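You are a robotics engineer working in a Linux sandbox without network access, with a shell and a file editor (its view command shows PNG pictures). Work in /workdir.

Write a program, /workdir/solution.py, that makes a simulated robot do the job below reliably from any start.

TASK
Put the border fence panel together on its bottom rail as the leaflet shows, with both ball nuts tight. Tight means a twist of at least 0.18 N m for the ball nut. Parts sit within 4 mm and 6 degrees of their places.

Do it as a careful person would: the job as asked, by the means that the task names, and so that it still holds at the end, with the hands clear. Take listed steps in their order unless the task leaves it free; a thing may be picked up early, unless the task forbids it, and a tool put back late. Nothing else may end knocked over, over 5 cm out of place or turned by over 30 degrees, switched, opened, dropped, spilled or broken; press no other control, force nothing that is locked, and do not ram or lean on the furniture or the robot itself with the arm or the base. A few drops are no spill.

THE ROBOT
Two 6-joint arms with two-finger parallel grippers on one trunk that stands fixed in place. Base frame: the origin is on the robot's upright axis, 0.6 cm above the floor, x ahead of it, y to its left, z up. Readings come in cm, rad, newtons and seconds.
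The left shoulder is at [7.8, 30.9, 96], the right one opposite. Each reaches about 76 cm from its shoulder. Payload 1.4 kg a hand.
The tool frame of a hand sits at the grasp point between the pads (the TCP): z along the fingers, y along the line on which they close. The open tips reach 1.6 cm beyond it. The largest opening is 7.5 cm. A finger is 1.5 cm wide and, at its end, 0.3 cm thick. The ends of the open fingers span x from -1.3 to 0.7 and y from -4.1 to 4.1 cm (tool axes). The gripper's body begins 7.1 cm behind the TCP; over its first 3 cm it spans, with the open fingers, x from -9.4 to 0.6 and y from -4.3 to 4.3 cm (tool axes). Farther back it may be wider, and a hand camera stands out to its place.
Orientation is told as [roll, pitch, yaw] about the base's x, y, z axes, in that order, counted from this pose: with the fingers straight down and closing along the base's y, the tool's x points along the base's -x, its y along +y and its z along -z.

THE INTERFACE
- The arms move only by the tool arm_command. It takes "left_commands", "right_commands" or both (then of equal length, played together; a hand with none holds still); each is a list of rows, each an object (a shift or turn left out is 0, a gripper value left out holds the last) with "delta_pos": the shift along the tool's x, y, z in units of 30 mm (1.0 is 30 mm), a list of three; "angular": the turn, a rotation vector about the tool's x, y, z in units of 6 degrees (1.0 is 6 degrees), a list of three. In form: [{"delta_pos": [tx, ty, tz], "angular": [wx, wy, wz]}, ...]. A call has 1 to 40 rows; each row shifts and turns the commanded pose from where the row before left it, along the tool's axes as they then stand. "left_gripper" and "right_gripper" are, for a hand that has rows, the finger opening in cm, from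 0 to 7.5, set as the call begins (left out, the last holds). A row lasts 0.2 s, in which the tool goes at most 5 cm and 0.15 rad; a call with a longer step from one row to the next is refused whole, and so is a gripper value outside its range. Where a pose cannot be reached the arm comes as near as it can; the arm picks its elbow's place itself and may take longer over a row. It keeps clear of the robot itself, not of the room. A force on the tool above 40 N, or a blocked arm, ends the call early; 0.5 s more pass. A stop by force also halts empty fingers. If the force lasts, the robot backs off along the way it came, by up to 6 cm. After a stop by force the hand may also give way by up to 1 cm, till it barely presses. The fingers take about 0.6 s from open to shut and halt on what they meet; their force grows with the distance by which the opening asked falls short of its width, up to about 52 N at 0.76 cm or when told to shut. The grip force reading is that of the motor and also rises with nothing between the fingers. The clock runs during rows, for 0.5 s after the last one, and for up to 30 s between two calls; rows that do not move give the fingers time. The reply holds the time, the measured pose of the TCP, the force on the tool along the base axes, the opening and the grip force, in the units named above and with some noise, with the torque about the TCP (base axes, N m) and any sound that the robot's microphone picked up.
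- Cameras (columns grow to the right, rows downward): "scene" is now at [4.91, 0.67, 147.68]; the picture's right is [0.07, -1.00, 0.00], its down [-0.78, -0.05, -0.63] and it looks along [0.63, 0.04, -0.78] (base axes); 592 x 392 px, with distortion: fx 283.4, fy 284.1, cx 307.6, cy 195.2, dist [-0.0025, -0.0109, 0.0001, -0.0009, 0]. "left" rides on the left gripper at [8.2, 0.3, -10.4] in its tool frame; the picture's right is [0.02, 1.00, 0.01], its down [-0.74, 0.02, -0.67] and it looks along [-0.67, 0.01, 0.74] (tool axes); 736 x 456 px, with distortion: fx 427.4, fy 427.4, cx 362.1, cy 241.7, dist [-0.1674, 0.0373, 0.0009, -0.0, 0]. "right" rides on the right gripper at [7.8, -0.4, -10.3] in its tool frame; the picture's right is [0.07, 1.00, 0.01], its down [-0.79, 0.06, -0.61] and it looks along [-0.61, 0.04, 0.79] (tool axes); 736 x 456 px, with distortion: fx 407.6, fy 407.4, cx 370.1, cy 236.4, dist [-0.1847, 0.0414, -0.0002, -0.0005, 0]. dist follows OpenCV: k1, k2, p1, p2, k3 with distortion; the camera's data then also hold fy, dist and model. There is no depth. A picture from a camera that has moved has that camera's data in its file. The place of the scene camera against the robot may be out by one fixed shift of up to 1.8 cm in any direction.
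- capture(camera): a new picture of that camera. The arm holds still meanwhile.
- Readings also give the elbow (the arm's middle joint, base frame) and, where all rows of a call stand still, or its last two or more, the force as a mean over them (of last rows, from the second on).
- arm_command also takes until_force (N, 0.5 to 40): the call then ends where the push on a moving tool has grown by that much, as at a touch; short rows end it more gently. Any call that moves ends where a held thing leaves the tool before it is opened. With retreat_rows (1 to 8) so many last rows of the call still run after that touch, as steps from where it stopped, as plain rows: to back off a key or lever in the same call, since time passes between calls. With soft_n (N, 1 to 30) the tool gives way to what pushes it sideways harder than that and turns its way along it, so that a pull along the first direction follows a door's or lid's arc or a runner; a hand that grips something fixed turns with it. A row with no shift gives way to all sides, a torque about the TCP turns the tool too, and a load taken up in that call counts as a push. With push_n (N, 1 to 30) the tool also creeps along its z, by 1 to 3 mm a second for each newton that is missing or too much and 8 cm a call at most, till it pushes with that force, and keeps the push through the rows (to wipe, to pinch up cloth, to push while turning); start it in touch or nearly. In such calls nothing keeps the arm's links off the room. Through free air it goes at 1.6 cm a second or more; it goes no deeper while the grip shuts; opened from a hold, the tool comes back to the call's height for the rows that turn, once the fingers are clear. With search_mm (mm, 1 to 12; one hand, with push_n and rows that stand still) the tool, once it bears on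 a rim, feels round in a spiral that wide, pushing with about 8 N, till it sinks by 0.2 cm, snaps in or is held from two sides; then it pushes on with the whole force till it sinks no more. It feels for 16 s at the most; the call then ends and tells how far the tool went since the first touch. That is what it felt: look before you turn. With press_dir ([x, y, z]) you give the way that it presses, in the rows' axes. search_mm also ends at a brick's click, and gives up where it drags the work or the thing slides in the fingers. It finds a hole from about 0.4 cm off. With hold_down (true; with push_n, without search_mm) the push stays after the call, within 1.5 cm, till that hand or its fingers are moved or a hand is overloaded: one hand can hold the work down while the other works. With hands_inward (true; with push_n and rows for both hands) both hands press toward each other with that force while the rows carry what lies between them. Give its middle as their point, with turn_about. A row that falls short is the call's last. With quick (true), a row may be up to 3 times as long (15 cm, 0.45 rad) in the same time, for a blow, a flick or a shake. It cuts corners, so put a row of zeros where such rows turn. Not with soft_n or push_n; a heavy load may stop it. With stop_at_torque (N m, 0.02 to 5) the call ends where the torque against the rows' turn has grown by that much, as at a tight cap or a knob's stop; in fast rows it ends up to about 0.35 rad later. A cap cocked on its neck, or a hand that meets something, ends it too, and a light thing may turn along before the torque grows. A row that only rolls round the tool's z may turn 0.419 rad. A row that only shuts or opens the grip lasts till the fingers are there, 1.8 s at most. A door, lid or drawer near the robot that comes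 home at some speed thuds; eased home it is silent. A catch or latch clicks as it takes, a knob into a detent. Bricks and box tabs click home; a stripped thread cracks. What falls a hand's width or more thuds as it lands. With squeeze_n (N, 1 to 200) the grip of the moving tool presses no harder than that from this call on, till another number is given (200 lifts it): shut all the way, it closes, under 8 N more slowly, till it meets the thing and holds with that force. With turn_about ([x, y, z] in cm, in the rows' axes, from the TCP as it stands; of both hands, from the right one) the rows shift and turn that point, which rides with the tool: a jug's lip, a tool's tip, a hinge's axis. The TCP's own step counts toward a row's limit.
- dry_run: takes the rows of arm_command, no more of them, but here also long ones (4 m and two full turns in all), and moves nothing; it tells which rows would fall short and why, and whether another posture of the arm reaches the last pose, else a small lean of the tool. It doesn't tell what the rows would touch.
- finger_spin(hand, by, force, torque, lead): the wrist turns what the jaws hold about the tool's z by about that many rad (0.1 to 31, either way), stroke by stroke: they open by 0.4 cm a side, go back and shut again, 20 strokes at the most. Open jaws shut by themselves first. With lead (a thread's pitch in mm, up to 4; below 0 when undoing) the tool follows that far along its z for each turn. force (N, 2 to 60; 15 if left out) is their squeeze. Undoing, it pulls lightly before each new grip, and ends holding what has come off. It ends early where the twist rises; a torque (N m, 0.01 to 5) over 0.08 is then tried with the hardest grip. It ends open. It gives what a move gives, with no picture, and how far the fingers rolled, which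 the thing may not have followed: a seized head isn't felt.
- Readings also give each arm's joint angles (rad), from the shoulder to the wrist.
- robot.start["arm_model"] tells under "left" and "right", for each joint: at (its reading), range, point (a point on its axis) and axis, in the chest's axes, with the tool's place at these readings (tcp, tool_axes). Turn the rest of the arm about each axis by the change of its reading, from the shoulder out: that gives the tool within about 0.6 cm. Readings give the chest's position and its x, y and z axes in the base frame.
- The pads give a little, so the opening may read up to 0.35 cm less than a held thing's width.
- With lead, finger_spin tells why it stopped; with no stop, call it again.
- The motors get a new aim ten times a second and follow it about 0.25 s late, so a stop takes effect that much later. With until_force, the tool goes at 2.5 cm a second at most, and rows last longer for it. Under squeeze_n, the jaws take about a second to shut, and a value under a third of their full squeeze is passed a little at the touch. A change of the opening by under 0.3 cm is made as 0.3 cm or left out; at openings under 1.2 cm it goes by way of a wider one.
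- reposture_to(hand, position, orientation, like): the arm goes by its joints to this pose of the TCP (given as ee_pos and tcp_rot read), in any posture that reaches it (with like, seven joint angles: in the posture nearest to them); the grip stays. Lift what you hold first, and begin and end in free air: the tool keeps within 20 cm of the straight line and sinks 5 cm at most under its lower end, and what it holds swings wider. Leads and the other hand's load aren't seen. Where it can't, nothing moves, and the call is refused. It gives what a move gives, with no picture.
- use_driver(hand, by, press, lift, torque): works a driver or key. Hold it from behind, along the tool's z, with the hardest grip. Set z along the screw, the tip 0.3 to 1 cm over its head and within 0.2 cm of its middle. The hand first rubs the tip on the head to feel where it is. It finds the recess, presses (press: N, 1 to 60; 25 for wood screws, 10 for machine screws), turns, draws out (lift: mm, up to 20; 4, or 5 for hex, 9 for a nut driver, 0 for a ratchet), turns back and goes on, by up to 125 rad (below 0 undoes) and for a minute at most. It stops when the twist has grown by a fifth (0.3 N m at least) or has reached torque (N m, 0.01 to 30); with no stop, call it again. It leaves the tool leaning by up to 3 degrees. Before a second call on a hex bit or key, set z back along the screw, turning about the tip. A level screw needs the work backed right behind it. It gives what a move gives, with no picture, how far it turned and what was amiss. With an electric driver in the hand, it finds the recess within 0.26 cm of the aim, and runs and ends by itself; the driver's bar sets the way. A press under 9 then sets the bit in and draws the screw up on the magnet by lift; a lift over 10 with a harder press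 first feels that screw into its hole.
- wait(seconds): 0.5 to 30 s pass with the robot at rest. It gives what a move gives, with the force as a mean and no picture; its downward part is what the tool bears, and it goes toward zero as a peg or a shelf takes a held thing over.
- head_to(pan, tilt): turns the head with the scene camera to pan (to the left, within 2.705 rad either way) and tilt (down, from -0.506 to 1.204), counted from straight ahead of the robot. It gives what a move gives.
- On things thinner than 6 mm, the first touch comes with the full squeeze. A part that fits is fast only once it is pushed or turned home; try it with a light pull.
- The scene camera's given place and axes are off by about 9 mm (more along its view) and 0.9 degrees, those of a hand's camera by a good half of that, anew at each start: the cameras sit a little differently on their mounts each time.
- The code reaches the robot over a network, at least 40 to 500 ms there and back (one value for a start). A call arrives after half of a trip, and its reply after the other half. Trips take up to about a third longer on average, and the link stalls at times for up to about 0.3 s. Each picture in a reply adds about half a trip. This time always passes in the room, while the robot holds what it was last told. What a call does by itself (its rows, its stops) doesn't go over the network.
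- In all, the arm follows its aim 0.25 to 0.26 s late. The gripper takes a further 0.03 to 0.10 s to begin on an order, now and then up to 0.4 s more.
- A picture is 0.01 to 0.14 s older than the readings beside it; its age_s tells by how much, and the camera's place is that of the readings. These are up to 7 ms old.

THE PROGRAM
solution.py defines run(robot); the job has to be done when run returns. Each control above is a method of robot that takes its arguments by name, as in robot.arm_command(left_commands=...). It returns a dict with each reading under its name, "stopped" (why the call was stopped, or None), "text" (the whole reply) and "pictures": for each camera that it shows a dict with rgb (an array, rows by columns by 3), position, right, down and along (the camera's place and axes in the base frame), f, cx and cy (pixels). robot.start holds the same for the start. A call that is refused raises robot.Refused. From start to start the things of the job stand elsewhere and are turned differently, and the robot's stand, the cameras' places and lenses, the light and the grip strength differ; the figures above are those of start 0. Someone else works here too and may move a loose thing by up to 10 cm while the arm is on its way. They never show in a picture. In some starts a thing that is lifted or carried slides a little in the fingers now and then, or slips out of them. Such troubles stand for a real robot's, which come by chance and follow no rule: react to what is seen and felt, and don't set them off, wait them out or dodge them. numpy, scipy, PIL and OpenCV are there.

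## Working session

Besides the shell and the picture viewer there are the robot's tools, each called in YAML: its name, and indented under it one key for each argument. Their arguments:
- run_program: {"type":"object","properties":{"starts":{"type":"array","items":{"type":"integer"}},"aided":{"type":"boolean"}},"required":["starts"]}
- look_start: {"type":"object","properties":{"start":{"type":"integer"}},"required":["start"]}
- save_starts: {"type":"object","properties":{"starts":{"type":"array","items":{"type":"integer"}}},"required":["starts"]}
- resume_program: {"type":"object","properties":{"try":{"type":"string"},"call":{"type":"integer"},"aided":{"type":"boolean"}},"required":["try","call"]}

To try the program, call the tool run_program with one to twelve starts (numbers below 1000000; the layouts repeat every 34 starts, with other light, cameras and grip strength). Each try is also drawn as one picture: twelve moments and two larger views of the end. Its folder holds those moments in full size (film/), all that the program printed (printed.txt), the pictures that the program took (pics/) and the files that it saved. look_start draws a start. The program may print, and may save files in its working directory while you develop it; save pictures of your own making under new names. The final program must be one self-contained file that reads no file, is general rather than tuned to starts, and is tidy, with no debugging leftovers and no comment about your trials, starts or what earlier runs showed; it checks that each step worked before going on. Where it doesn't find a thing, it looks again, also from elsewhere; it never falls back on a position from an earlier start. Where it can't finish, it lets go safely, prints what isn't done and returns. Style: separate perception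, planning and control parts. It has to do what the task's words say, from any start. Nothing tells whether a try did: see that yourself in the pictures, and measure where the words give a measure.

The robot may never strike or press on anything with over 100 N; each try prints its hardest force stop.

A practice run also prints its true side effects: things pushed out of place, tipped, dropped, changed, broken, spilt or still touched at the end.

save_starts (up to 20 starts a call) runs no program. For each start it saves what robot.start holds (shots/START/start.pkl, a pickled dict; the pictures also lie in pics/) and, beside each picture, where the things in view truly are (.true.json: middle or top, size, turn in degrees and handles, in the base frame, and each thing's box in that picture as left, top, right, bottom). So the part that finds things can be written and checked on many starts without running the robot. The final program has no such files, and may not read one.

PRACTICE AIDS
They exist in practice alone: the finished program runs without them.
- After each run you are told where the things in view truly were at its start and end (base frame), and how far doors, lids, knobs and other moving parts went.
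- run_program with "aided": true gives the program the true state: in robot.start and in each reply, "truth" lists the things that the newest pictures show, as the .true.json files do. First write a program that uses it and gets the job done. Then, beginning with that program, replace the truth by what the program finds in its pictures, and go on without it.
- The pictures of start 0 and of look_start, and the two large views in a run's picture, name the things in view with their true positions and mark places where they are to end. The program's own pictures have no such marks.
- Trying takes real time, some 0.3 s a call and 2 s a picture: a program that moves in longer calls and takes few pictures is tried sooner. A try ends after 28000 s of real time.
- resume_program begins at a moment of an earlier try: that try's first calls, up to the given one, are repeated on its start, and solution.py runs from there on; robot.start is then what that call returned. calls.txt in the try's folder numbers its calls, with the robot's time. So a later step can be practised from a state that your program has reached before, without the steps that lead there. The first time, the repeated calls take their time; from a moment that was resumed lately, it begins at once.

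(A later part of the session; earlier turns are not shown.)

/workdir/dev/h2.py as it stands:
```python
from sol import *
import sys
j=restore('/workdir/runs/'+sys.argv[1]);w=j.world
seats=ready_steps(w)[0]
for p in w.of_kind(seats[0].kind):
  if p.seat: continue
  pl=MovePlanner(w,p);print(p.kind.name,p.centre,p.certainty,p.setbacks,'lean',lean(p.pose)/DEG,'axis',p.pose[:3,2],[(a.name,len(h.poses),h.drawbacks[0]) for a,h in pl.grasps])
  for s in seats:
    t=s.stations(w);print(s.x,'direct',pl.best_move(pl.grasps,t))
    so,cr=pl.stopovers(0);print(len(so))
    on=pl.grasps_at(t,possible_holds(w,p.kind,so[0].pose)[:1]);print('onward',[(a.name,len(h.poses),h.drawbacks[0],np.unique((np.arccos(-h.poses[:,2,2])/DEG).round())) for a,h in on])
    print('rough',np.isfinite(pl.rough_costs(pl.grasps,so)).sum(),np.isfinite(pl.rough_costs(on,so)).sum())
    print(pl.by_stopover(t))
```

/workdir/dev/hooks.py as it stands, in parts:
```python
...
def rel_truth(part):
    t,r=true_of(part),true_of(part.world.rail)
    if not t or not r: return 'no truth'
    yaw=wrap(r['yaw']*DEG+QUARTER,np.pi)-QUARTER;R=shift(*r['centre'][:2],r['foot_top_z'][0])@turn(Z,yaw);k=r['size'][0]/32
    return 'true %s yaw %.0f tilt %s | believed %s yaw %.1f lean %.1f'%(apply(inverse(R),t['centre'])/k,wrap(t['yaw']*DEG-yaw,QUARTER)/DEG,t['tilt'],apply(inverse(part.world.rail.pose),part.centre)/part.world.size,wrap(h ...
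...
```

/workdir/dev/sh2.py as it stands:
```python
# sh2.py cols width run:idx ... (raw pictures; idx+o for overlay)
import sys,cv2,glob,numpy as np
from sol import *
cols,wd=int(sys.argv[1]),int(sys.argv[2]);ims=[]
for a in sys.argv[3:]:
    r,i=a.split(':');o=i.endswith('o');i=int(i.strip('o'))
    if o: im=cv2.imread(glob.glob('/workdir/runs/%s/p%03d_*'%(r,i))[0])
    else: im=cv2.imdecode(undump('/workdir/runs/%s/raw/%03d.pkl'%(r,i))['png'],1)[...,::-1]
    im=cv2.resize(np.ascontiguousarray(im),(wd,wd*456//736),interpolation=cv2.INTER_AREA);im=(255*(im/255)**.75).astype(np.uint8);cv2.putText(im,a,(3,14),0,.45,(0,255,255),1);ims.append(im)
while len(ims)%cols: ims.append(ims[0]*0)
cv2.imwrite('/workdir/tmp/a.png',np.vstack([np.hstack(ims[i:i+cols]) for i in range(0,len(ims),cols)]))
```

```bash
cd /workdir/dev; export OMP_NUM_THREADS=1; ./R 048_start23 426 540 "CHECKPOINT|settle" | cut -c1-150 | sed 's/no truth//'; echo ...;  ./R 048_start23 636 700 "CHECKPOINT|settle" | cut -c1-150 | sed 's/no truth//'
```

```text
[426 805] MOVE ball nut right [ 13.63 -53.37  75.89] cost 0.4 hold [-0.16 -0.09  3.16] tilt 27 open 5.0 -14.0
[426 805] pic 95 scene  !bo:0.91/3 !ba:0.82/1 !bo:0.80/1 !fi:0.90/1 !fi:0.80/0
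[429 817] pic 96 right d0.06/0.21 nu:0.83/4 fi:0.82/2
[430 819]    settle 1 0.50 [ 0.13  0.03 -0.39] -> [0.04 0.09 0.06] F [-3.   1.4 -0.1]
[431 822]    settle 0 0.83 [0.01 0.   0.09] -> [0.01 0.   0.09] F [1.8 0.4 1.8]
[437 828] pic 97 right d0.08/0.22 !nu:0.52/4 fi:0.71/4
[444 844] SETBACK the ball nut does not sit in the fingers as it should
[444 844] pic 98 right d0.06/0.24 nu:0.72/8 fi:0.87/2 fi:0.93/0
[444 844] CHECKPOINT  real 1353s
[445 844] MOVE ball nut right [ 13.28 -52.65  75.8 ] cost 0.7 hold [0.14 0.13 3.15] tilt 28 open 5.0 -14.0
[445 844] pic 99 scene  !bo:0.92/3 !ba:0.80/1 !bo:0.80/0 !fi:0.89/0 !fi:0.80/0 !nu:0.75/0 !fi:0.97/1 !fi:0.92/2
[448 851] pic 100 right d0.01/0.21 nu:0.71/6 fi:1.00/2 fi:1.00/1 fi:0.93/0 fi:0.95/1
[450 854]    settle 2 0.89 [-0.28  0.17  0.04] -> [ 0.03  0.02 -0.05] F [ 1.5 -2.4 -0.5]
[455 860]    settle 4 0.74 [ 0.12  0.14 -0.05] -> [ 0.02  0.05 -0.06] F [-0.2 -1.8 -2. ]
[460 865] pic 101 right d0.04/0.21 nu:0.71/4 fi:0.97/1 fi:0.93/3
[460 865] CHECKPOINT  real 1374s
[460 865] MOVE ball nut right [ 12.88 -52.39  79.48] cost 0.0 hold [0.22 0.16 3.15] tilt 31 open 4.3 -14.0
[464 876] pic 102 right d0.07/0.17 nu:0.71/1 ba:0.84/13 pu:0.80/2 pl:0.86/0
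[467 882] pic 103 left d0.10/0.16 bo:0.85/2 po:0.91/7 !nu:0.49/5 !pu:0.59/8 !pl:0.59/1 !tw:0.31/2
[470 887] doubt 0.0811017167227495 
[470 887] pic 104 left d0.08/0.13 bo:0.91/1 po:0.88/7 !nu:0.54/0 !pu:0.59/5 pl:0.86/2 tw:0.79/1
[475 892]    settle 5 1.58 [-0.09  0.21  0.3 ] -> [ 0.07 -0.05  0.12] F [ 3.2  1.8 -0.1]
[477 894]    depth [-0.01 -0.01 -0.83] [-4.14 10.03 -8.73 -5.82 -2.65  3.15]
[477 894] pic 105 left d0.03/0.08 bo:0.96/1 po:0.89/6 !nu:0.50/0 pu:0.73/5 pl:0.91/0 tw:0.81/1
[483 907] pic 106 right d0.09/0.30 !nu:0.63/1 pu:0.88/11 tw:0.86/2 pl:0.90/1 pl:0.92/1 tw:0.89/0
[486 911] PUT ball nut (-14.0, np.float64(1.16)) 
[486 911] pic 107 right d0.02/0.14 nu:0.74/7 ba:0.78/2 pu:0.84/2 tw:0.96/0 pl:0.93/0 tw:0.96/0
[489 917] pic 108 left d0.06/0.17 !nu:0.60/2 pu:0.74/2 !po:0.38/1 !pl:0.48/0 !tw:0.47/0
[492 922] pic 109 right d0.00/0.13 !pu:0.60/1
[492 922] CHECKPOINT  real 1451s
[493 922] pic 110 scene  !bo:0.94/3 !ba:0.82/1 !bo:0.59/2
[496 935] pic 111 scene  !bo:0.95/3 !ba:0.83/1 !bo:0.81/1 !fi:0.87/1 !fi:0.80/0 !nu:0.74/0 !fi:0.96/1 !fi:0.93/2 !nu:0.77/0 !nu:0.64/0
[499 942] pic 112 right d0.05/0.14 pl:0.98/0 fi:0.95/1 nu:0.98/2 fi:1.00/2 !sh:0.69/9
[502 952] pic 113 left d0.08/0.17 bo:0.89/4 ba:0.72/1 po:0.91/0
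[505 960] pic 114 left d0.03/0.13 bo:0.90/1 ba:0.79/17 !po:0.67/0
[508 970] pic 115 left d0.13/0.14 bo:0.92/8 ba:0.80/25 po:0.94/2 pl:0.96/0
[511 981] pic 116 right d0.05/0.14 bo:0.97/0 pu:0.70/3 po:0.89/4 fi:0.92/1 fi:0.94/0
[514 996] pic 117 scene  !bo:0.94/3 !ba:0.82/1 !bo:0.79/0 !fi:0.89/0 !fi:0.80/0 !nu:0.74/0 !fi:0.97/1 !fi:0.93/2 !nu:0.93/0 !nu:0.68/0
[517 1004] pic 118 left d0.04/0.14 bo:0.94/1 ba:0.81/10 po:0.73/4 !tw:0.23/2
[520 1015] pic 119 right d0.03/0.12 bo:0.72/1 fi:1.00/1 fi:1.00/0 nu:1.00/0 fi:0.98/1
[523 1026] pic 120 right d0.10/0.12 bo:0.93/1 ba:0.85/5 tw:0.85/2 tw:0.77/0 sh:0.76/11
[526 1033] pic 121 left d0.08/0.18 bo:0.93/4 !ba:0.65/11 po:0.92/1
[529 1045] pic 122 right d0.04/0.12 bo:1.00/1
[532 1056] pic 123 scene  !bo:0.94/3 !ba:0.85/1 !bo:0.86/1 !fi:0.89/0 !fi:0.84/0 !nu:0.74/0 !fi:0.97/1 !fi:0.93/2 !nu:0.74/0 !sh:0.63/1
[535 1063] pic 124 right d0.03/0.12 bo:0.98/0 po:0.87/1 fi:0.99/1 !nu:0.36/1 fi:0.93/1 fi:0.99/0
[538 1072] MOVE ball nut right [ 19.53 -40.48  76.39] cost 5.3 hold [-0.48  0.33  2.41] tilt 104 open 4.3 [ 52.55 -53.15  75.03]
[538 1072] pic 125 left d0.05/0.14 ba:0.71/5
...
[638 1262] PUT ball nut (14.0, np.float64(0.63)) 
[638 1262] pic 143 right d0.07/0.27 nu:0.74/3 pl:0.70/1
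[638 1262] CHECKPOINT  real 1850s
[639 1262] pic 144 scene  !bo:0.92/3 !ba:0.85/1 !bo:0.69/1 !fi:0.86/1 !fi:0.83/0 !fi:0.93/2 !nu:0.76/0 !sh:0.62/1
[642 1270] pic 145 right d0.03/0.17 bo:0.94/6 nu:0.91/1 pu:0.69/0 fi:0.94/0
[643 1273]    settle 1 0.86 [ 0.18 -0.18  0.06] -> [0.14 0.15 0.06] F [-3.5  1.1 -2. ]
[646 1278]    settle 2 1.07 [-0.05  0.2  -0.17] -> [0.   0.02 0.13] F [ 2.4 -0.4 -0.1]
[651 1295]    stroke 4.32 0.09 0.05 h 0.80 
[652 1295] pic 146 right d0.06/0.11 bo:0.98/8 pu:0.94/2 nu:0.90/1
[657 1314]    stroke 4.32 0.07 0.01 h 0.72 
[658 1314] pic 147 right d0.04/0.09 bo:0.96/3 pu:0.97/3 nu:0.91/0
[663 1333]    stroke 4.32 0.09 0.03 h 0.63 
[664 1333] pic 148 right d0.07/0.09 bo:0.98/7 pu:0.96/2 nu:0.92/0
[669 1352] !! arm_command None heard: thud
[669 1352]    stroke 4.32 0.08 0.03 h 0.55 
[670 1352] pic 149 right d0.02/0.10 bo:0.97/7 pu:0.95/2 nu:0.93/0
[675 1370]    stroke 4.32 0.08 0.06 h 0.46 
[676 1370] pic 150 right d0.02/0.09 bo:0.97/6 pu:0.97/1 nu:0.88/0
[681 1389]    stroke 4.32 0.1 0.05 h 0.39 
[682 1389] pic 151 right d0.01/0.09 bo:0.97/6 pu:0.97/0 nu:0.92/0
[687 1408]    stroke 4.32 0.08 0.08 h 0.30 
[688 1408] pic 152 right d0.01/0.09 bo:0.98/5 pu:0.97/0 nu:0.91/0
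[697 1430]    stroke 4.32 0.09 0.02 h 0.21 
[698 1430] pic 153 right d0.02/0.11 bo:0.96/5 pu:0.96/0 nu:0.93/0
```

```bash
cd /workdir/dev; export OMP_NUM_THREADS=1; R=048_start23; python3 sh2.py 3 560 $R:96o $R:97o $R:101o $R:104o $R:107o $R:111o; grep -E "pic" ../runs/$R/log.txt | awk -F'[][ ]' '$2>778 && $2<845' | cut -c1-90
```

```text
[779 1636] pic 172 left d0.08/0.11 bo:0.89/1 nu:0.71/18 ba:0.77/10 po:0.95/3 pl:0.87/3 sh:
[780 1636] pic 173 scene  !bo:0.92/2 !ba:0.78/0 !bo:0.77/1 !fi:0.86/1 !fi:0.80/0 !fi:0.90/
[783 1646] pic 174 left d0.12/0.14 bo:0.81/1 nu:0.68/0 ba:0.80/4 po:0.90/4 !tw:0.69/4 pl:0
[792 1658] pic 175 scene  !bo:0.95/3 !ba:0.79/1 !bo:0.78/1 !fi:0.87/1 !fi:0.79/0 !fi:0.91/
[796 1675] pic 176 right d0.03/0.14 bo:0.87/2 nu:0.77/2 ba:0.81/4 po:0.89/4 tw:0.75/9 sh:0
[807 1689] pic 177 right d0.09/0.13 bo:0.90/8 !nu:0.58/1 ba:0.86/2 po:0.77/0 pl:0.91/2 tw:
[810 1697] pic 178 left d0.08/0.13 bo:0.97/2 !nu:0.37/2 !ba:0.72/16 po:0.87/0
[817 1712] pic 179 right d0.03/0.11 bo:0.88/2 nu:0.72/1 ba:0.79/10 po:0.88/1 !pl:0.57/2 sh
[818 1712] pic 180 scene  !ba:0.82/1 !bo:0.89/2 !fi:0.77/0 !fi:0.96/1 !fi:0.93/2
[822 1728] pic 181 right d0.03/0.11 bo:0.89/1 nu:0.79/2 ba:0.79/3 !pu:0.70/8 po:0.93/2 tw:
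[831 1740] pic 182 right d0.03/0.12 bo:0.92/1 !nu:0.48/3 ba:0.87/3 po:0.86/4 tw:0.84/0 tw:
[834 1746] pic 183 left d0.01/0.13 !bo:0.66/7 !nu:0.50/4 ba:0.70/2 !po:0.66/5
[841 1761] pic 184 right d0.05/0.12 bo:0.95/3 nu:0.77/2 ba:0.92/7 po:0.94/7 pl:0.93/4 sh:0
[842 1761] pic 185 scene  !ba:0.80/1 !bo:0.70/1
```

View /workdir/tmp/a.png

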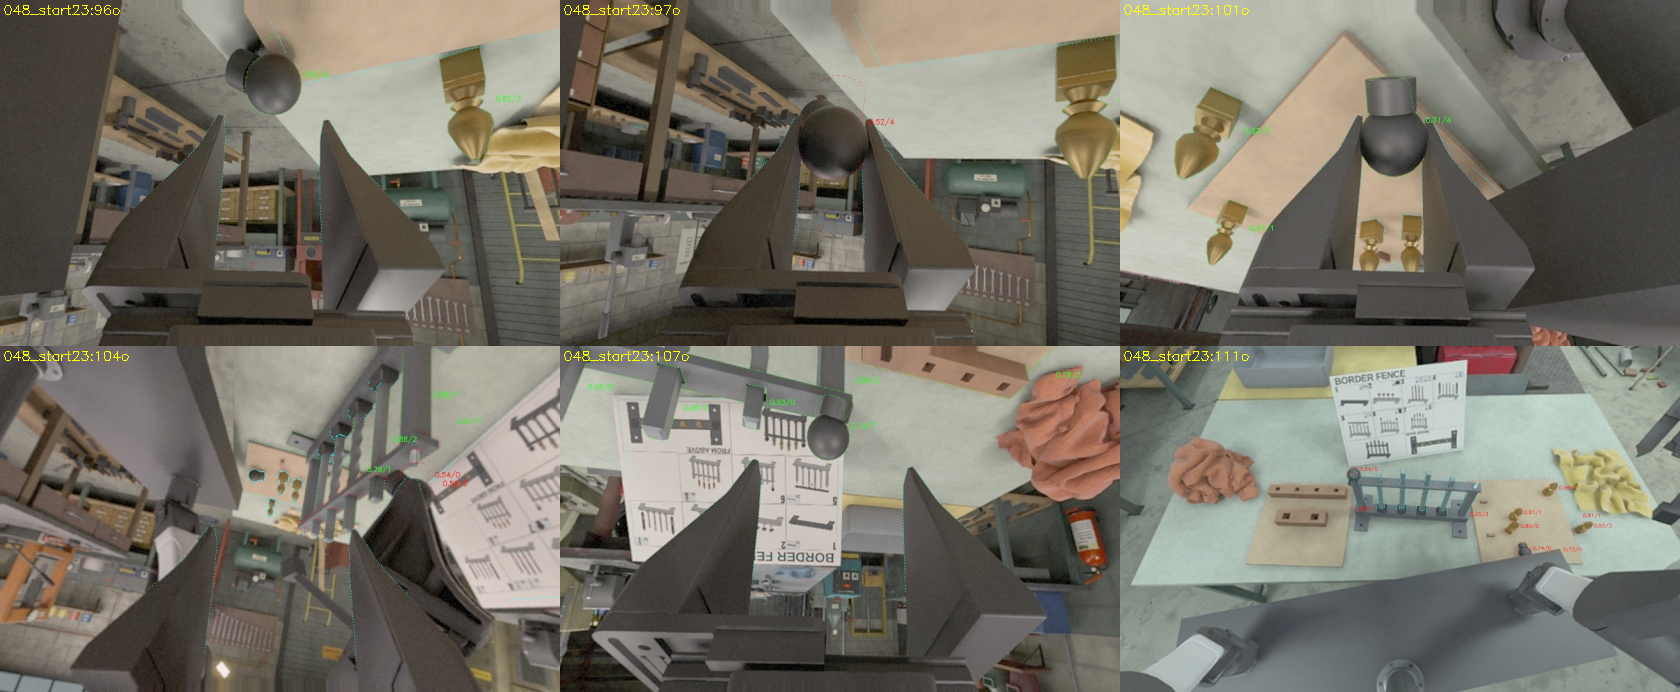

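```bash
cd /workdir/dev; export OMP_NUM_THREADS=1; ./R 048_start27 425 530 "CHECKPOINT|settle" | grep -v -E "settle|CHECK" | cut -c1-140 | sed 's/no truth//'
```

```text
[428 815] PUT punched top rail (0, np.float64(0.09)) 
[428 815] pic 100 right d0.14/0.25 bo:0.96/1 pu:0.93/1 tw:0.83/5 pl:0.79/1 tw:0.75/1
[429 815] MOVE ball nut right [ 24.12 -48.04  75.39] cost 0.4 hold [-0.32 -0.    2.8 ] tilt 53 open 4.7 -14.0
[429 815] pic 101 scene  !bo:0.88/9 !ba:0.73/3 !bo:0.95/1 !fi:0.87/0 !fi:0.91/0
[432 824] pic 102 right d0.02/0.19 nu:0.99/0 fi:0.81/1 nu:0.97/3
[438 833] pic 103 right d0.04/0.17 nu:0.96/0 fi:0.81/3 nu:0.97/1
[438 833] MOVE ball nut right [ 24.08 -47.99  78.67] cost 0.2 hold [-0.21  0.    2.86] tilt 53 open 4.1 -14.0
[443 849] pic 104 right d0.16/0.19 po:0.95/6 nu:0.83/0 ba:0.73/4 pu:0.86/7 tw:0.81/6 pl:0.86/2
[446 855] pic 105 left d0.06/0.16 !po:0.60/3 nu:0.90/0 pu:0.78/18 tw:0.78/2 pl:0.72/0 tw:0.90/1
[449 859] doubt 0.032503787515145426 
[449 859] pic 106 left d0.03/0.14 bo:0.96/1 po:0.87/2 nu:0.88/1 pu:0.81/3 tw:0.79/0 !sh:0.34/2 pl:0.81/1 pl:0.89/1 tw:0.79/1 po:0.90/7 sh:0.
[453 863]    depth [0.37 0.49 0.08] [ 1.01 20.12 12.31 21.52 -8.74  1.25]
[453 863] pic 107 left d0.05/0.07 bo:0.98/1 po:0.79/18 nu:0.80/1 !pu:0.63/19 tw:0.78/7 !sh:0.36/2 pl:0.87/8 pl:0.93/5 tw:0.83/3 po:0.79/19 s
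[455 869]    depth [0.17 0.26 0.04] [  0.25   8.12  19.65  31.23 -22.09   7.67]
[455 869] pic 108 left d0.02/0.07 bo:0.97/1 po:0.92/8 nu:0.81/0 pu:0.81/1 tw:0.76/1 !sh:0.35/3 pl:0.88/1 pl:0.93/2 tw:0.78/3 po:0.92/5 sh:0.
[458 872] pic 109 right d0.03/0.27 po:0.80/1 nu:0.88/2 ba:0.92/16 pu:0.84/9 tw:0.83/5 pl:0.88/1
[461 875] pic 110 left d0.06/0.14 bo:0.95/1 po:0.76/7 nu:0.92/8 pu:0.83/6 tw:0.77/3 !sh:0.63/3 pl:0.97/0 !sh:0.21/2 pl:0.96/1 tw:0.88/0 po:0
[464 880] doubt 0.15393680809281765 
[464 880] pic 111 left d0.09/0.14 bo:0.90/4 po:0.80/9 nu:0.75/1 pu:0.70/1 tw:0.84/0 !pl:0.68/0
[471 887]    depth [-0.03  0.15  0.03] [-3.07 28.   10.77 -6.43  7.99 -6.87]
[471 887] pic 112 left d0.01/0.08 bo:0.96/1 po:0.72/2 nu:0.77/0 !pu:0.67/2 tw:0.81/1 pl:0.72/1
[473 893]    depth [-0.05  0.14  0.06] [  0.69   8.1   22.5   18.35 -25.39   9.79]
[473 893] pic 113 left d0.00/0.08 bo:0.94/1 po:0.83/1 nu:0.76/0 !pu:0.63/1 tw:0.84/1 !pl:0.64/0
[476 895] pic 114 right d0.05/0.28 po:0.80/3 nu:0.89/0 ba:0.88/0 pu:0.76/10 !tw:0.68/7 pl:0.84/0
[479 901] pic 115 left d0.09/0.16 bo:0.77/2 po:0.87/3 nu:0.93/1 ba:0.82/8 pu:0.83/15 !tw:0.63/1 pl:0.87/0 sh:0.95/1 tw:0.79/2
[482 905] doubt 0.02928387359750856 
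[482 905] pic 116 left d0.04/0.13 po:0.96/1 nu:0.93/1 ba:0.81/2 pu:0.85/6 tw:0.75/0 pl:0.89/0
[489 912]    depth [ 0.21  0.21 -0.01] [  2.53  15.79  34.67 -19.57 -12.13   8.09]
[489 912] pic 117 left d0.01/0.08 po:0.95/1 nu:0.95/1 ba:0.81/2 pu:0.86/6 tw:0.77/1 pl:0.77/0
[492 919]    depth [ 0.01 -0.04 -0.31] [  1.77  -1.82  32.22  11.21 -23.55   8.85]
[492 919] pic 118 left d0.03/0.08 po:0.96/2 nu:0.75/0 ba:0.83/2 pu:0.83/21 tw:0.78/0 pl:0.80/0
[499 932] PUT ball nut (-14.0, np.float64(3.36)) 
[499 932] pic 119 right d0.61/0.29 nu:0.98/30 ba:0.94/15 !pu:0.19/4 !po:0.25/1 !tw:0.39/20 !pl:0.44/13
[502 938] SETBACK the ball nut does not sit right
[502 938] pic 120 left d0.17/0.26 nu:0.70/4 !pu:0.32/8 !po:0.41/6 !tw:0.37/15 !pl:0.42/5 !tw:0.27/2
[503 938] MOVE ball nut left [52.85  1.37 93.41] cost 0.1 hold [-0.02  0.29  2.83] tilt 46 open 4.7 -14.0
[503 938] pic 121 scene  !bo:0.76/12 !pu:0.63/13 !po:1.00/0 !tw:0.67/7 !sh:0.69/2 !pl:0.76/2 !tw:0.60/3 !po:0.40/1 !nu:0.67/4 !pl:0.59/1 !ba
[507 950] pic 122 left d0.08/0.21 !bo:0.28/6 nu:0.92/3 !pu:0.26/5 !po:0.41/2 !tw:0.39/12 !sh:0.25/0 !pl:0.54/9 !sh:0.16/4 !pl:0.22/4 !tw:0.4
[516 961] pic 123 left d0.02/0.21 !bo:0.23/1 nu:0.90/1 !pu:0.25/3 !po:0.48/5 !tw:0.41/13 !sh:0.23/3 !pl:0.36/9 !pl:0.29/4 !tw:0.45/6 !po:0.3
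[516 961] MOVE ball nut left [52.81  1.79 95.42] cost 0.0 hold [-0.05  0.38  2.88] tilt 46 open 4.1 -14.0
[520 968] pic 124 left d0.78/0.22 po:0.80/4 nu:0.83/1 !pu:0.23/14 !tw:0.19/4 !pl:0.34/13 !tw:0.30/10
[523 975] pic 125 right d0.38/0.24 po:0.80/14 nu:0.70/3 !pu:0.27/8 !tw:0.51/10 !pl:0.62/18 !tw:0.46/46
[526 980] doubt 0.25856041673137636 
[526 980] pic 126 right d0.01/0.35 !po:0.40/5 nu:0.94/0 !pu:0.10/2 !tw:0.14/2 !pl:0.50/23 !tw:0.09/2
```

```bash
cd /workdir/dev; export OMP_NUM_THREADS=1; grep -E "MOVE|SETBACK|!!" ../runs/048_start28/log.txt | awk -F'[][ ]' '$2>105 && $2<400' | cut -c1-150; echo; ./R 048_start29 60 106 | grep -v CHECK | cut -c1-170
```

```text
[113 324] MOVE picket shoe left [36.89 23.94 75.52] cost 0.3 hold [ 0.81 -0.    1.73] tilt 40 open 4.5 2.8
[122 341] MOVE picket shoe left [36.73 23.73 78.95] cost 0.2 hold [ 0.64 -0.    1.77] tilt 41 open 4.0 2.8
[123 345] !! arm_command stopped in row 9 (left hand): the held thing left the tool; the commanded pose is now the measured one stopped in row 9 (left
[125 356] SETBACK the picket shoe is not in the fingers
[154 467] MOVE picket shoe left [36.25 40.91 75.5 ] cost 0.6 hold [-0.67 -0.    1.81] tilt 32 open 4.5 2.8
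[167 496] MOVE picket shoe left [36.44 40.94 79.11] cost 0.6 hold [-0.66 -0.    1.71] tilt 32 open 4.0 2.8
[182 529] MOVE picket shoe left [35.19 13.12 75.12] cost 23.9 hold [-0.41 -0.    0.77] tilt 68 open 4.5 [37.78 -3.4  75.1 ]
[191 548] MOVE picket shoe left [35.17 13.26 78.5 ] cost 23.9 hold [-0.3 -0.   0.8] tilt 68 open 4.0 [41.59 -7.64 75.11]
[202 564] MOVE picket shoe right [41.07 -6.94 75.19] cost 23.9 hold [-0.39  0.    0.55] tilt 100 open 4.5 [ 39.34 -13.58  75.11]
[206 582] SETBACK the picket shoe is not to be seen where it was
[212 630] MOVE picket shoe left [35.67 -5.39 75.06] cost 23.9 hold [-0.43  0.    0.83] tilt 62 open 4.5 [33.63  8.4  75.09]
[227 660] MOVE picket shoe left [35.54 -5.26 78.46] cost 23.9 hold [-0.33  0.    0.9 ] tilt 62 open 4.0 [36.65  3.41 75.1 ]
[237 674] MOVE picket shoe left [35.97  3.81 75.14] cost 23.9 hold [-0.39 -0.    0.74] tilt 72 open 4.5 [33.77 52.42 75.1 ]
[246 689] MOVE picket shoe left [35.98  3.8  78.52] cost 23.9 hold [-0.39 -0.    0.7 ] tilt 69 open 4.0 [32.68 51.55 75.1 ]
[258 714] MOVE picket shoe left [31.84 50.91 75.17] cost 24.1 hold [-0.39  0.    0.69] tilt 80 open 4.5 [30.72 61.49 75.11]
[268 730] MOVE picket shoe left [31.84 50.82 78.64] cost 23.9 hold [-0.3  -0.    0.76] tilt 80 open 4.0 [35.85 54.22 75.11]
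[278 744] MOVE picket shoe left [34.87 54.01 75.17] cost 24.1 hold [-0.3  -0.    0.88] tilt 50 open 4.5 [ 43.53 -11.7   75.11]
[291 764] MOVE picket shoe left [34.73 53.98 78.53] cost 23.9 hold [-0.33 -0.    0.9 ] tilt 50 open 4.0 [40.49 -3.73 75.11]
[301 784] MOVE picket shoe right [40.16 -2.92 75.16] cost 24.0 hold [-0.39  0.    0.48] tilt 110 open 4.5 [38.9  -3.13 75.11]
[316 817] MOVE picket shoe right [40.16 -2.96 78.47] cost 23.9 hold [-0.27  0.    0.5 ] tilt 110 open 4.0 [35.09 -3.13 75.12]
[326 834] MOVE picket shoe right [35.32 -4.36 75.23] cost 24.1 hold [-0.35  0.    0.8 ] tilt 62 open 4.5 [ 43.48 -12.73  75.12]
[337 853] MOVE picket shoe right [35.42 -4.41 78.51] cost 23.9 hold [-0.38  0.    0.85] tilt 62 open 4.0 [33.54  8.69 75.12]
[349 872] SETBACK the picket shoe is not where it was put
[367 957] MOVE SHOVE ball nut right [68.84 -4.17 75.19] cost 8.2 hold [-1.61  1.91 -0.62] tilt 66 open 1.3 [66.23  5.51 74.8 ]
[378 1000] MOVE plain picket left [47.22 43.88 84.78] cost 0.0 hold [ 0.   -0.26 14.7 ] tilt 40 open 2.8 -8.4
[389 1025] MOVE plain picket left [47.39 43.88 92.38] cost 0.0 hold [-0.01 -0.2  14.73] tilt 40 open 2.4 -8.4

[62 168] pic 20 right d0.10/0.18 bo:1.00/0 pu:0.96/15 fi:0.99/1 nu:0.91/1 fi:0.86/4
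[66 184] pic 21 left d0.21/0.27 sh:0.88/5
[69 199] pic 22 left d0.15/0.21 ba:0.82/2 tw:0.93/5 pl:0.90/0 tw:0.86/6 sh:0.89/17
[70 199] MOVE picket shoe left [41.98 44.2  75.27] cost 0.0 hold [0.47 0.   1.87] tilt 22 open 4.5 -8.4
[73 211] pic 24 left d0.22/0.22 sh:1.00/5 ba:0.86/11 tw:0.93/12 pl:0.94/3 po:0.97/2 sh:0.84/6
[74 212]    settle 1 0.52 [-0.19  0.29  0.06] -> [-0.04 -0.02  0.13] F [-1.5  0.   0.1]
[77 217]    settle 2 1.07 [0.03 0.06 0.11] -> [-0.12  0.07 -0.01] F [-1.9 -0.3 -0.7]
[80 222] !! arm_command stopped in row 7 (left hand): the held thing left the tool; the commanded pose is now the measured one stopped in row 7 (left hand): the held thin
[80 222] SETBACK the picket shoe is not in the fingers
[89 243] pic 27 left d0.11/0.18 ba:0.91/2 pl:0.97/2 sh:1.00/10
[92 251] pic 28 right d0.11/0.24 fi:0.99/1
[95 258] MOVE picket shoe left [41.61 43.36 75.26] cost 0.0 hold [ 0.47 -0.    1.87] tilt 22 open 4.5 -8.4
[95 258] pic 29 left d0.08/0.18 ba:1.00/0 sh:0.98/6 sh:1.00/8
[98 265]    settle 0 0.92 [-0.19 -0.02 -0.16] -> [-0.19 -0.02 -0.16] F [ 2.51  1.63 -0.77]
[98 265] pic 30 left d0.06/0.18 sh:1.00/6 ba:0.95/1 tw:0.94/8 po:0.94/2 pl:0.89/0
[101 270]    settle 2 0.67 [-0.18 -0.2  -0.23] -> [ 0.04  0.01 -0.04] F [-2.5 -1.   0.7]
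[104 275] !! arm_command stopped in row 6 (left hand): the held thing left the tool; the commanded pose is now the measured one stopped in row 6 (left hand): the held thi
[104 275] SETBACK the picket shoe is not in the fingers
```

```bash
cd /workdir/dev; export OMP_NUM_THREADS=1; R=048_start27; python3 sh2.py 3 560 $R:118o $R:119o $R:122o 048_start29:24o 048_start29:30o 048_start28:$(grep -E "^\[191 .*pic" ../runs/048_start28/log.txt | awk '{print $4}')o; ./J $R 490 498 | cut -c1-200; ./J 048_start29 76 81 | cut -c1-200;  ./J 048_start29 100 105 | cut -c1-200; ./J 048_start29 205 211 | cut -c1-200
```

```text
490 r 2.88 0.482 0.873 -0.662 0.700 0.642 -0.679 | 1 -9 28 -3 -13 7 | F 11 5 2
491 l 7.49 -0.722 0.023 0.120 1.023 0.675 -1.220 | -5 -14 12 5 10 -8 | F 2 -1 1
493 l 7.49 0.908 -0.452 0.154 1.104 -0.009 -0.002 | -4 -5 7 6 2 9 | F 2 1 3
494 r 2.88 0.713 0.681 -0.325 0.438 -0.473 0.286 | 6 44 -14 -55 22 49 | F -7 -8 2
495 r 2.88 0.709 0.681 -0.327 0.443 -0.476 0.284 | 4 0 2 -5 3 2 | F -5 -4 -2
496 r 4.1 0.710 0.680 -0.327 0.443 -0.476 0.284 | 3 1 2 -5 4 2 | F -1 -1 -1
497 r 4.1 0.732 0.585 -0.313 0.527 -0.499 0.300 | 5 -14 12 12 -3 11 | F 5 4 1
498 r 4.1 0.732 0.584 -0.312 0.527 -0.499 0.300 | 4 -13 11 10 -5 9 | F 4 3 1
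76 l 4.48 0.369 0.551 0.499 0.122 0.004 0.003 | -2 -14 1 -8 6 -4 | F -0 0 -1
77 l 4.48 0.372 0.552 0.499 0.127 0.005 0.002 | 4 -9 2 8 4 -2 | F -2 -0 -1
78 l 2.77 0.373 0.551 0.499 0.133 0.009 0.000 | 3 -9 1 2 0 0 | F -0 -1 -0
79 l 2.77 0.373 0.551 0.499 0.133 0.009 0.000 | 3 -9 1 2 0 0 | F 1 0 0
80 l 0.0 0.370 0.468 0.466 0.251 0.010 -0.002 | 0 0 0 0 0 0 | F -0 -0 -0
81 l 4.33 0.369 0.468 0.466 0.251 0.011 -0.002 | 1 0 0 0 -1 0 | F -1 -1 0
100 l 4.48 0.382 0.539 0.515 0.150 -0.108 0.257 | -7 11 1 -6 -4 -1 | F -2 0 1
101 l 4.48 0.379 0.539 0.515 0.145 -0.108 0.264 | -5 10 1 -7 -5 6 | F -2 -1 1
102 l 2.77 0.379 0.539 0.515 0.141 -0.108 0.264 | -5 10 1 -3 -5 6 | F -0 0 0
103 l 2.77 0.379 0.539 0.515 0.141 -0.108 0.264 | -5 10 1 -3 -5 6 | F -1 0 0
104 l 0.0 0.382 0.459 0.486 0.243 -0.108 0.264 | 0 0 0 0 0 0 | F 0 -1 0
105 l 4.33 0.381 0.459 0.486 0.243 -0.108 0.264 | 1 0 0 0 0 0 | F -1 -1 0
205 l 2.77 0.031 1.321 -0.904 0.726 -0.684 0.986 | -5 12 9 -4 5 -3 | F -5 -0 2
206 l 2.77 0.037 1.281 -0.944 0.819 -0.684 0.984 | 2 -25 -24 8 3 -3 | F 2 1 -2
207 l 2.77 0.037 1.282 -0.944 0.819 -0.684 0.984 | 3 -24 -21 7 3 -3 | F 0 -0 -2
209 r 7.49 -0.911 -0.444 0.127 1.115 0.018 -0.010 | 9 -14 10 -9 -22 17 | F 0 0 -2
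210 l 0.0 -0.070 1.143 -1.014 0.762 -0.876 1.051 | 0 0 0 0 0 0 | F -0 -0 -2
211 l 0.0 -0.782 1.108 -0.728 0.532 -0.534 0.630 | -5 -6 0 -5 8 -9 | F -2 2 -0Traceback (most recent call last):
  File "/workdir/dev/sh2.py", line 6, in <module>
    r,i=a.split(':');o=i.endswith('o');i=int(i.strip('o'))
    ^^^
ValueError: not enough values to unpack (expected 2, got 1)
```

View /workdir/tmp/a.png

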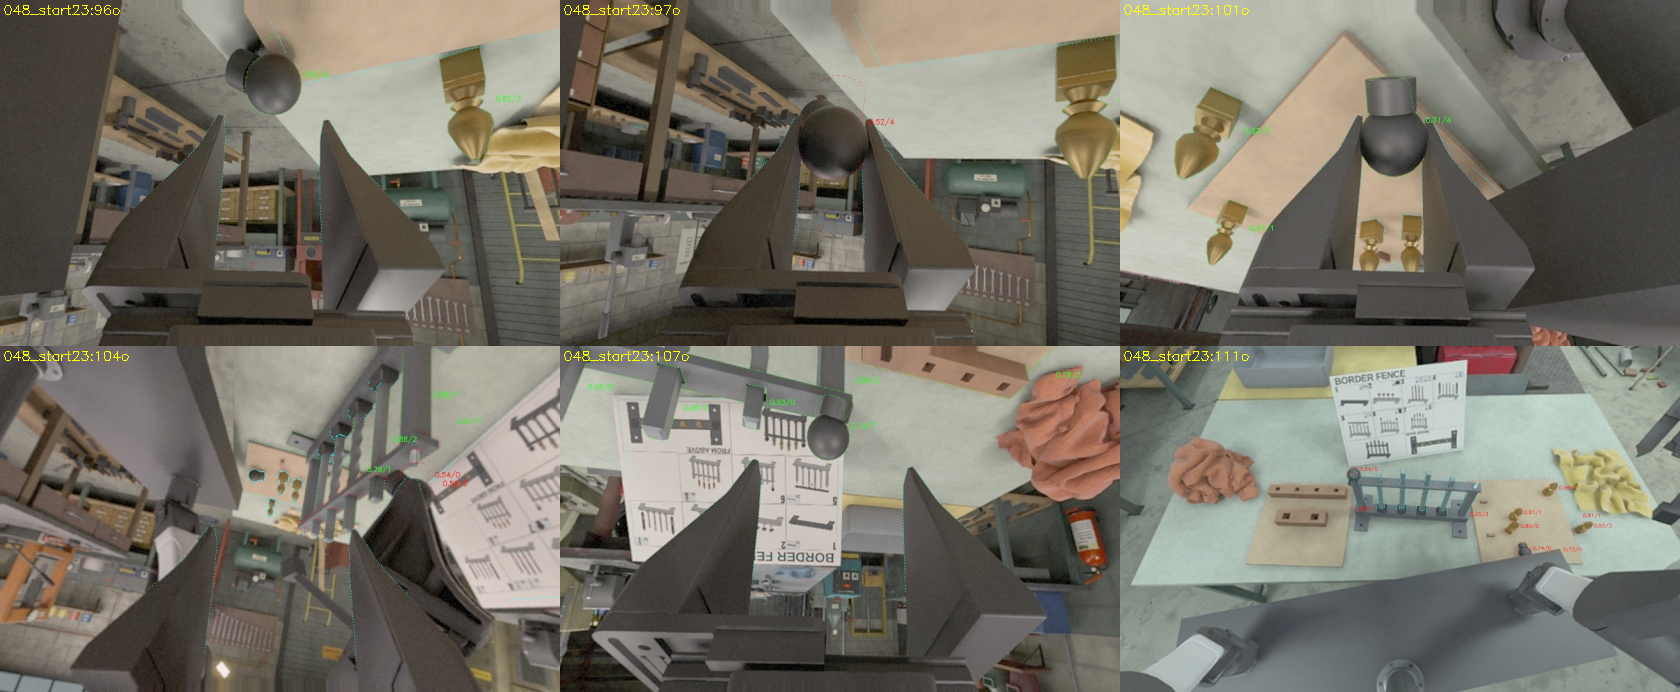

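```bash
cd /workdir/dev; export OMP_NUM_THREADS=1; R=048_start27; n=$(grep -E "^\[191 .* pic " ../runs/048_start28/log.txt | head -1 | awk '{print $4}'); m=$(grep -E " pic .*left" ../runs/048_start29/log.txt | tail -1 | awk '{print $4}'); echo $n $m; python3 sh2.py 3 560 $R:118o $R:119o $R:122o 048_start28:$((n-1))o 048_start28:${n}o 048_start29:${m}o; ck=$(ls ../runs/048_start29 | grep ck_ | sort -t_ -k2 -n | tail -1); python3 h2.py 048_start29/$ck | cut -c1-200;  grep -E "MOVE|SETBACK|!!" ../runs/048_start29/log.txt | awk -F'[][ ]' '$2>185 && $2<260' | cut -c1-150
```

```text
52 99
picket shoe [63.86 22.3  75.32] 2 0 lean 179.85288544457094 axis [ 0. -0. -1.] [('left', 2, np.float64(0.042110958822035416)), ('left', 2, np.float64(0.6421109588220355)), ('left', 9, np.float64(1.580
8.4 direct None
150
onward [('left', 8, np.float64(2.4593150864614843), array([52., 58.])), ('right', 60, np.float64(0.0679857422103983), array([ 2.,  4.,  8., 10., 16., 26., 32., 34., 38., 40., 44., 46., 50., 52., 58.])
rough 0 98
None
[193 433] MOVE picket shoe left [66.24 23.69 75.3 ] cost 7.1 hold [ 0.12 -0.77  1.91] tilt 46 open 3.8 [34.    4.   74.39]
[208 463] MOVE picket shoe left [65.77 23.62 78.07] cost 1.7 hold [ 0.01 -0.88  1.96] tilt 45 open 4.0 8.4
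[210 470] !! arm_command stopped in row 6 (left hand): the held thing left the tool; the commanded pose is now the measured one stopped in row 6 (left
[211 475] SETBACK the picket shoe is not in the fingers
[238 568] MOVE plain picket left [52.27 15.71 85.45] cost 0.0 hold [-0.   -0.26 14.67] tilt 40 open 2.8 -8.4
[251 598] MOVE plain picket left [52.06 15.77 92.67] cost 0.0 hold [ 0.   -0.31 14.77] tilt 41 open 2.4 -8.4
```

View /workdir/tmp/a.png

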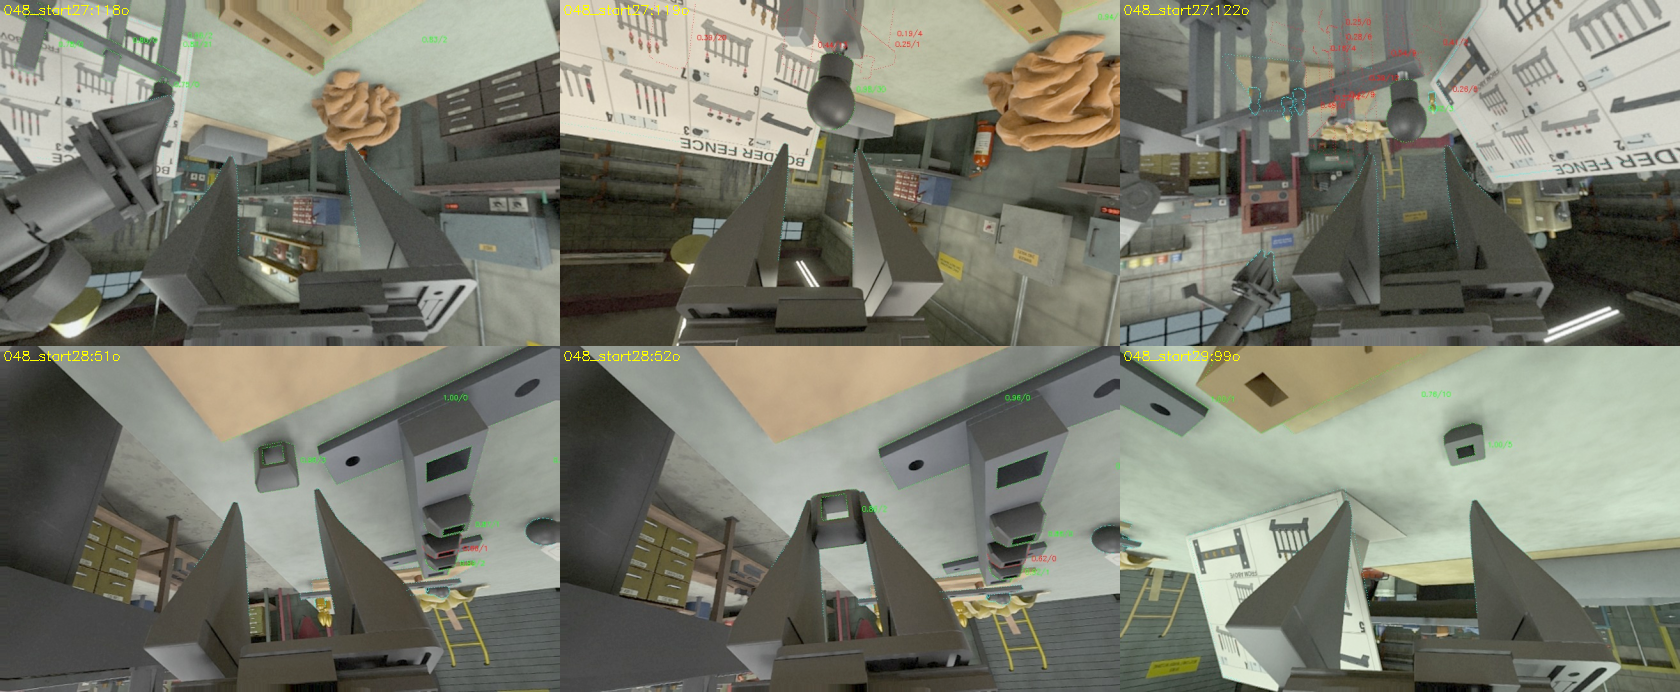

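```bash
cd /workdir/dev
sed -n '/^class Part/,/^class World/p' src/30_belief.py | sed -n 1,125p; ls ../runs/048_start28 | grep ck_ | sort -t_ -k2 -n | tr '\n' ' '
```

```text
class Part(Frame):
    """A thing on the bench. It has a seat once it is fitted.

    A loose part is only a suspect till a hand has seen it, and is sure once seen from a second side.
    The haunts of a held part are the poses that it came from and is bound for.
    """
    is_tight, clamped_at = False, 0.0

    def __init__(self, world, kind, place, parent):
        super().__init__(world, inverse(parent.pose) @ place, np.zeros(6), parent)
        self.kind, self.shape, self.seat, self.setbacks, self.haunts = kind, kind.shape, None, 0, []
        self.certainty, self.first_bearing = SURE if kind in FIXTURES else SUSPECT, None
        world.parts.append(self)

    def correct(self, change):
        """A nut's turn about its own axis cannot be seen, and is left as it is."""
        super().correct(np.r_[change[:5], 0] if self.kind is NUT else change)

    def note_sighting(self, camera):
        bearing = unit(camera.pose[:3, 3] - self.centre)
        if self.certainty == SUSPECT:
            self.certainty, self.first_bearing = SEEN, bearing
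        elif self.certainty == SEEN and self.world.missing(self.kind) and bearing @ self.first_bearing < NEW_SIDE:
            self.certainty = SURE
            self.world.has_seen_pickets |= not self.world.missing(PLAIN, TWISTED)

    @property
    def size(self):
        return self.world.size_of(self.kind)

    @property
    def centre(self):
        return self.point(*self.shape.centre)

    @property
    def is_held(self):
        return isinstance(self.parent, Arm)

    @property
    def is_loose(self):
        return self.kind in LOOSE_KINDS and not (self.seat or self.is_held)

    @property
    def is_locked(self):
        """Whether it is kept in its seat by a part fitted later, or by its own thread."""
        keepers = {SHOE: (PLAIN, TWISTED), TOP_RAIL: (NUT,), **dict.fromkeys(BARS, (TOP_RAIL,))}.get(self.kind, ())
        seats = [other.seat for other in self.world.of_kind(*keepers) if other.seat and self.seat]
        return self.is_tight or any(self.kind is not SHOE or seat.x == self.seat.x for seat in seats)

    def upset(self, far):
        """Admits that it may have slid in the fingers, or been pushed along the bench, by about so far.
        A small part may also turn in the fingers, or lean on the edge of a board."""
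        is_small = self.kind in SMALL_KINDS
        if self.is_held:
            self.loosen(far * np.array([0.6, 0.03, 0.6, 0.03, 0.2, 0.03]), self.parent.pose)
            self.loosen([0, 0, 0, 0, 0, 0.25 * far * is_small])
        else:
            tipping = 0.25 * far * (is_small and self.is_loose and abs(self.world.inside_boards(self.centre)) < 2.5)
            turning = min(2 * far / self.shape.extent[0], 0.3 if self.kind in FIXTURES else 0.5)
            self.loosen([far, far, 0.01 + tipping, 0.001 + tipping, 0.001 + tipping, turning], shift(*self.centre))

    def come_to_rest(self, place):
        """It has sunk to the height and the lean of this pose, or on till it lies, about where it was."""
        if self.kind in (NUT, FINIAL) and lean(place) > self.kind.leans[0]:
            spot = place @ inverse(self.kind.resting(lean(place), self.size))
            place = spot @ self.kind.resting(self.kind.leans[0], self.size)
        middle = shift(*self.centre)
        offset = to_twist(inverse(middle) @ self.pose @ inverse(place) @ middle)
        resting = middle @ from_twist(offset * (1, 1, 0, 0, 0, 1)) @ inverse(middle) @ place
        self.local = inverse(self.parent.pose) @ resting
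        self.upset(0.3 * abs(offset[Z]))

    def point(self, x=0.0, y=0.0, z=0.0):
        return apply(self.pose, self.size * np.array([x, y, z]))


class Arm:
    """Where an arm truly is, given its readings and its estimated errors.

    Each joint is off by a constant, by sag under gravity, by flex under the motor's effort,
    by backlash, by more near full stretch, and by a little jitter that is new at each move.
    The foot seems shifted by so much that fingers pointing down are about where they are read.
    """

    def __init__(self, world, name, reply, shot):
        self.world, self.name = world, name
        self.nominal_foot = shift(6, 30 * SIDES[name], 96)
        self.foot = Frame(world, self.nominal_foot @ turn(Y, -0.015), FOOT_SPREAD)
        self.errors = np.array([[0] * 6, [0, 0, 0, 0.006, 0.006, 0], [-0.06] * 6, [-0.002] * 6, [0] * 6, [0] * 6], float)
        self.slot = world.allot(self, np.ravel([
            [0.01, 0.01, 0.012, 0.065, 0.03, 0.045], [0, 0.001, 0.002, 0.006, 0.008, 0.008],
            [0.06] * 6, [0.002] * 6, [0.03] * 6, [JITTER] * 6]))
        usual = shift(42, 25 * SIDES[name], 85) @ FINGERS_DOWN
        self.joints = self.command = solve_joints(inverse(self.nominal_foot) @ usual)
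        world.constrain(self.sensitivity()[:3], apply(inverse(self.pose), usual[:3, 3]), [0.4, 0.4, 0.2])
        self.command, self.lens = None, Picture(shot)
        self.read(reply)
        mount = inverse(self.nominal_foot @ forward(self.joints)) @ self.lens.told_pose
        self.camera = Frame(world, mount, [0.45, 0.45, 0.55, 0.005, 0.005, 0.005], self)

    def read(self, reply):
        axes = Rotation.from_euler("xyz", reply[f"{self.name}_tcp_rot"]).as_matrix()
        tool = inverse(self.nominal_foot) @ pose(axes, reply[f"{self.name}_ee_pos"]) @ FINGERS_DOWN
        side, raw = SIDES[self.name], reply[f"{self.name}_joint angles"]
        joints = np.array([-side * raw[0], raw[1], raw[3] - QUARTER, raw[4], side * (raw[5] - QUARTER), -side * raw[6]])
        links, weights = link_frames(joints), np.repeat([0.05, 0.5], 3)
        twists = joint_twists(links, links[6]) * weights[:, None]
        miss = to_twist(inverse(links[6]) @ tool) * weights
        joints += np.linalg.solve(twists.T @ twists + np.eye(6), twists.T @ miss).clip(-0.002, 0.002)
        if self.command is None:
            self.command = joints
        else:
            self._renew_jitter(np.abs(joints - self.joints))
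        self.joints = joints
        self.opening = reply[f"{self.name}_finger_gap"]
        self.force = np.array(reply.get(f"{self.name}_mean force", reply[f"{self.name}_ft_force"]))
        self.moment = np.array(reply[f"{self.name}_moment"])

    def _renew_jitter(self, travel):
        kept = np.exp(-np.maximum(travel - 0.001, 0) / 0.08)
        slot = np.arange(self.slot.stop - 6, self.slot.stop)
        covariance = self.world.covariance
        covariance[slot, :] *= kept[:, None]
        covariance[:, slot] *= kept
        covariance[slot, slot] += (1 - kept ** 2) * JITTER ** 2
ck_67.pkl ck_79.pkl ck_87.pkl ck_99.pkl ck_112.pkl ck_122.pkl ck_127.pkl ck_167.pkl ck_181.pkl ck_191.pkl ck_201.pkl ck_206.pkl ck_227.pkl ck_236.pkl ck_246.pkl ck_257.pkl ck_268.pkl ck_277.pkl ck_291.pkl ck_300.pkl ck_316.pkl ck_325.pkl ck_337.pkl ck_349.pkl ck_360.pkl ck_366.pkl ck_377.pkl ck_389.pkl ck_408.pkl ck_419.pkl ck_438.pkl ck_450.pkl ck_477.pkl ck_489.pkl ck_501.pkl ck_508.pkl ck_514.pkl ck_520.pkl 
```

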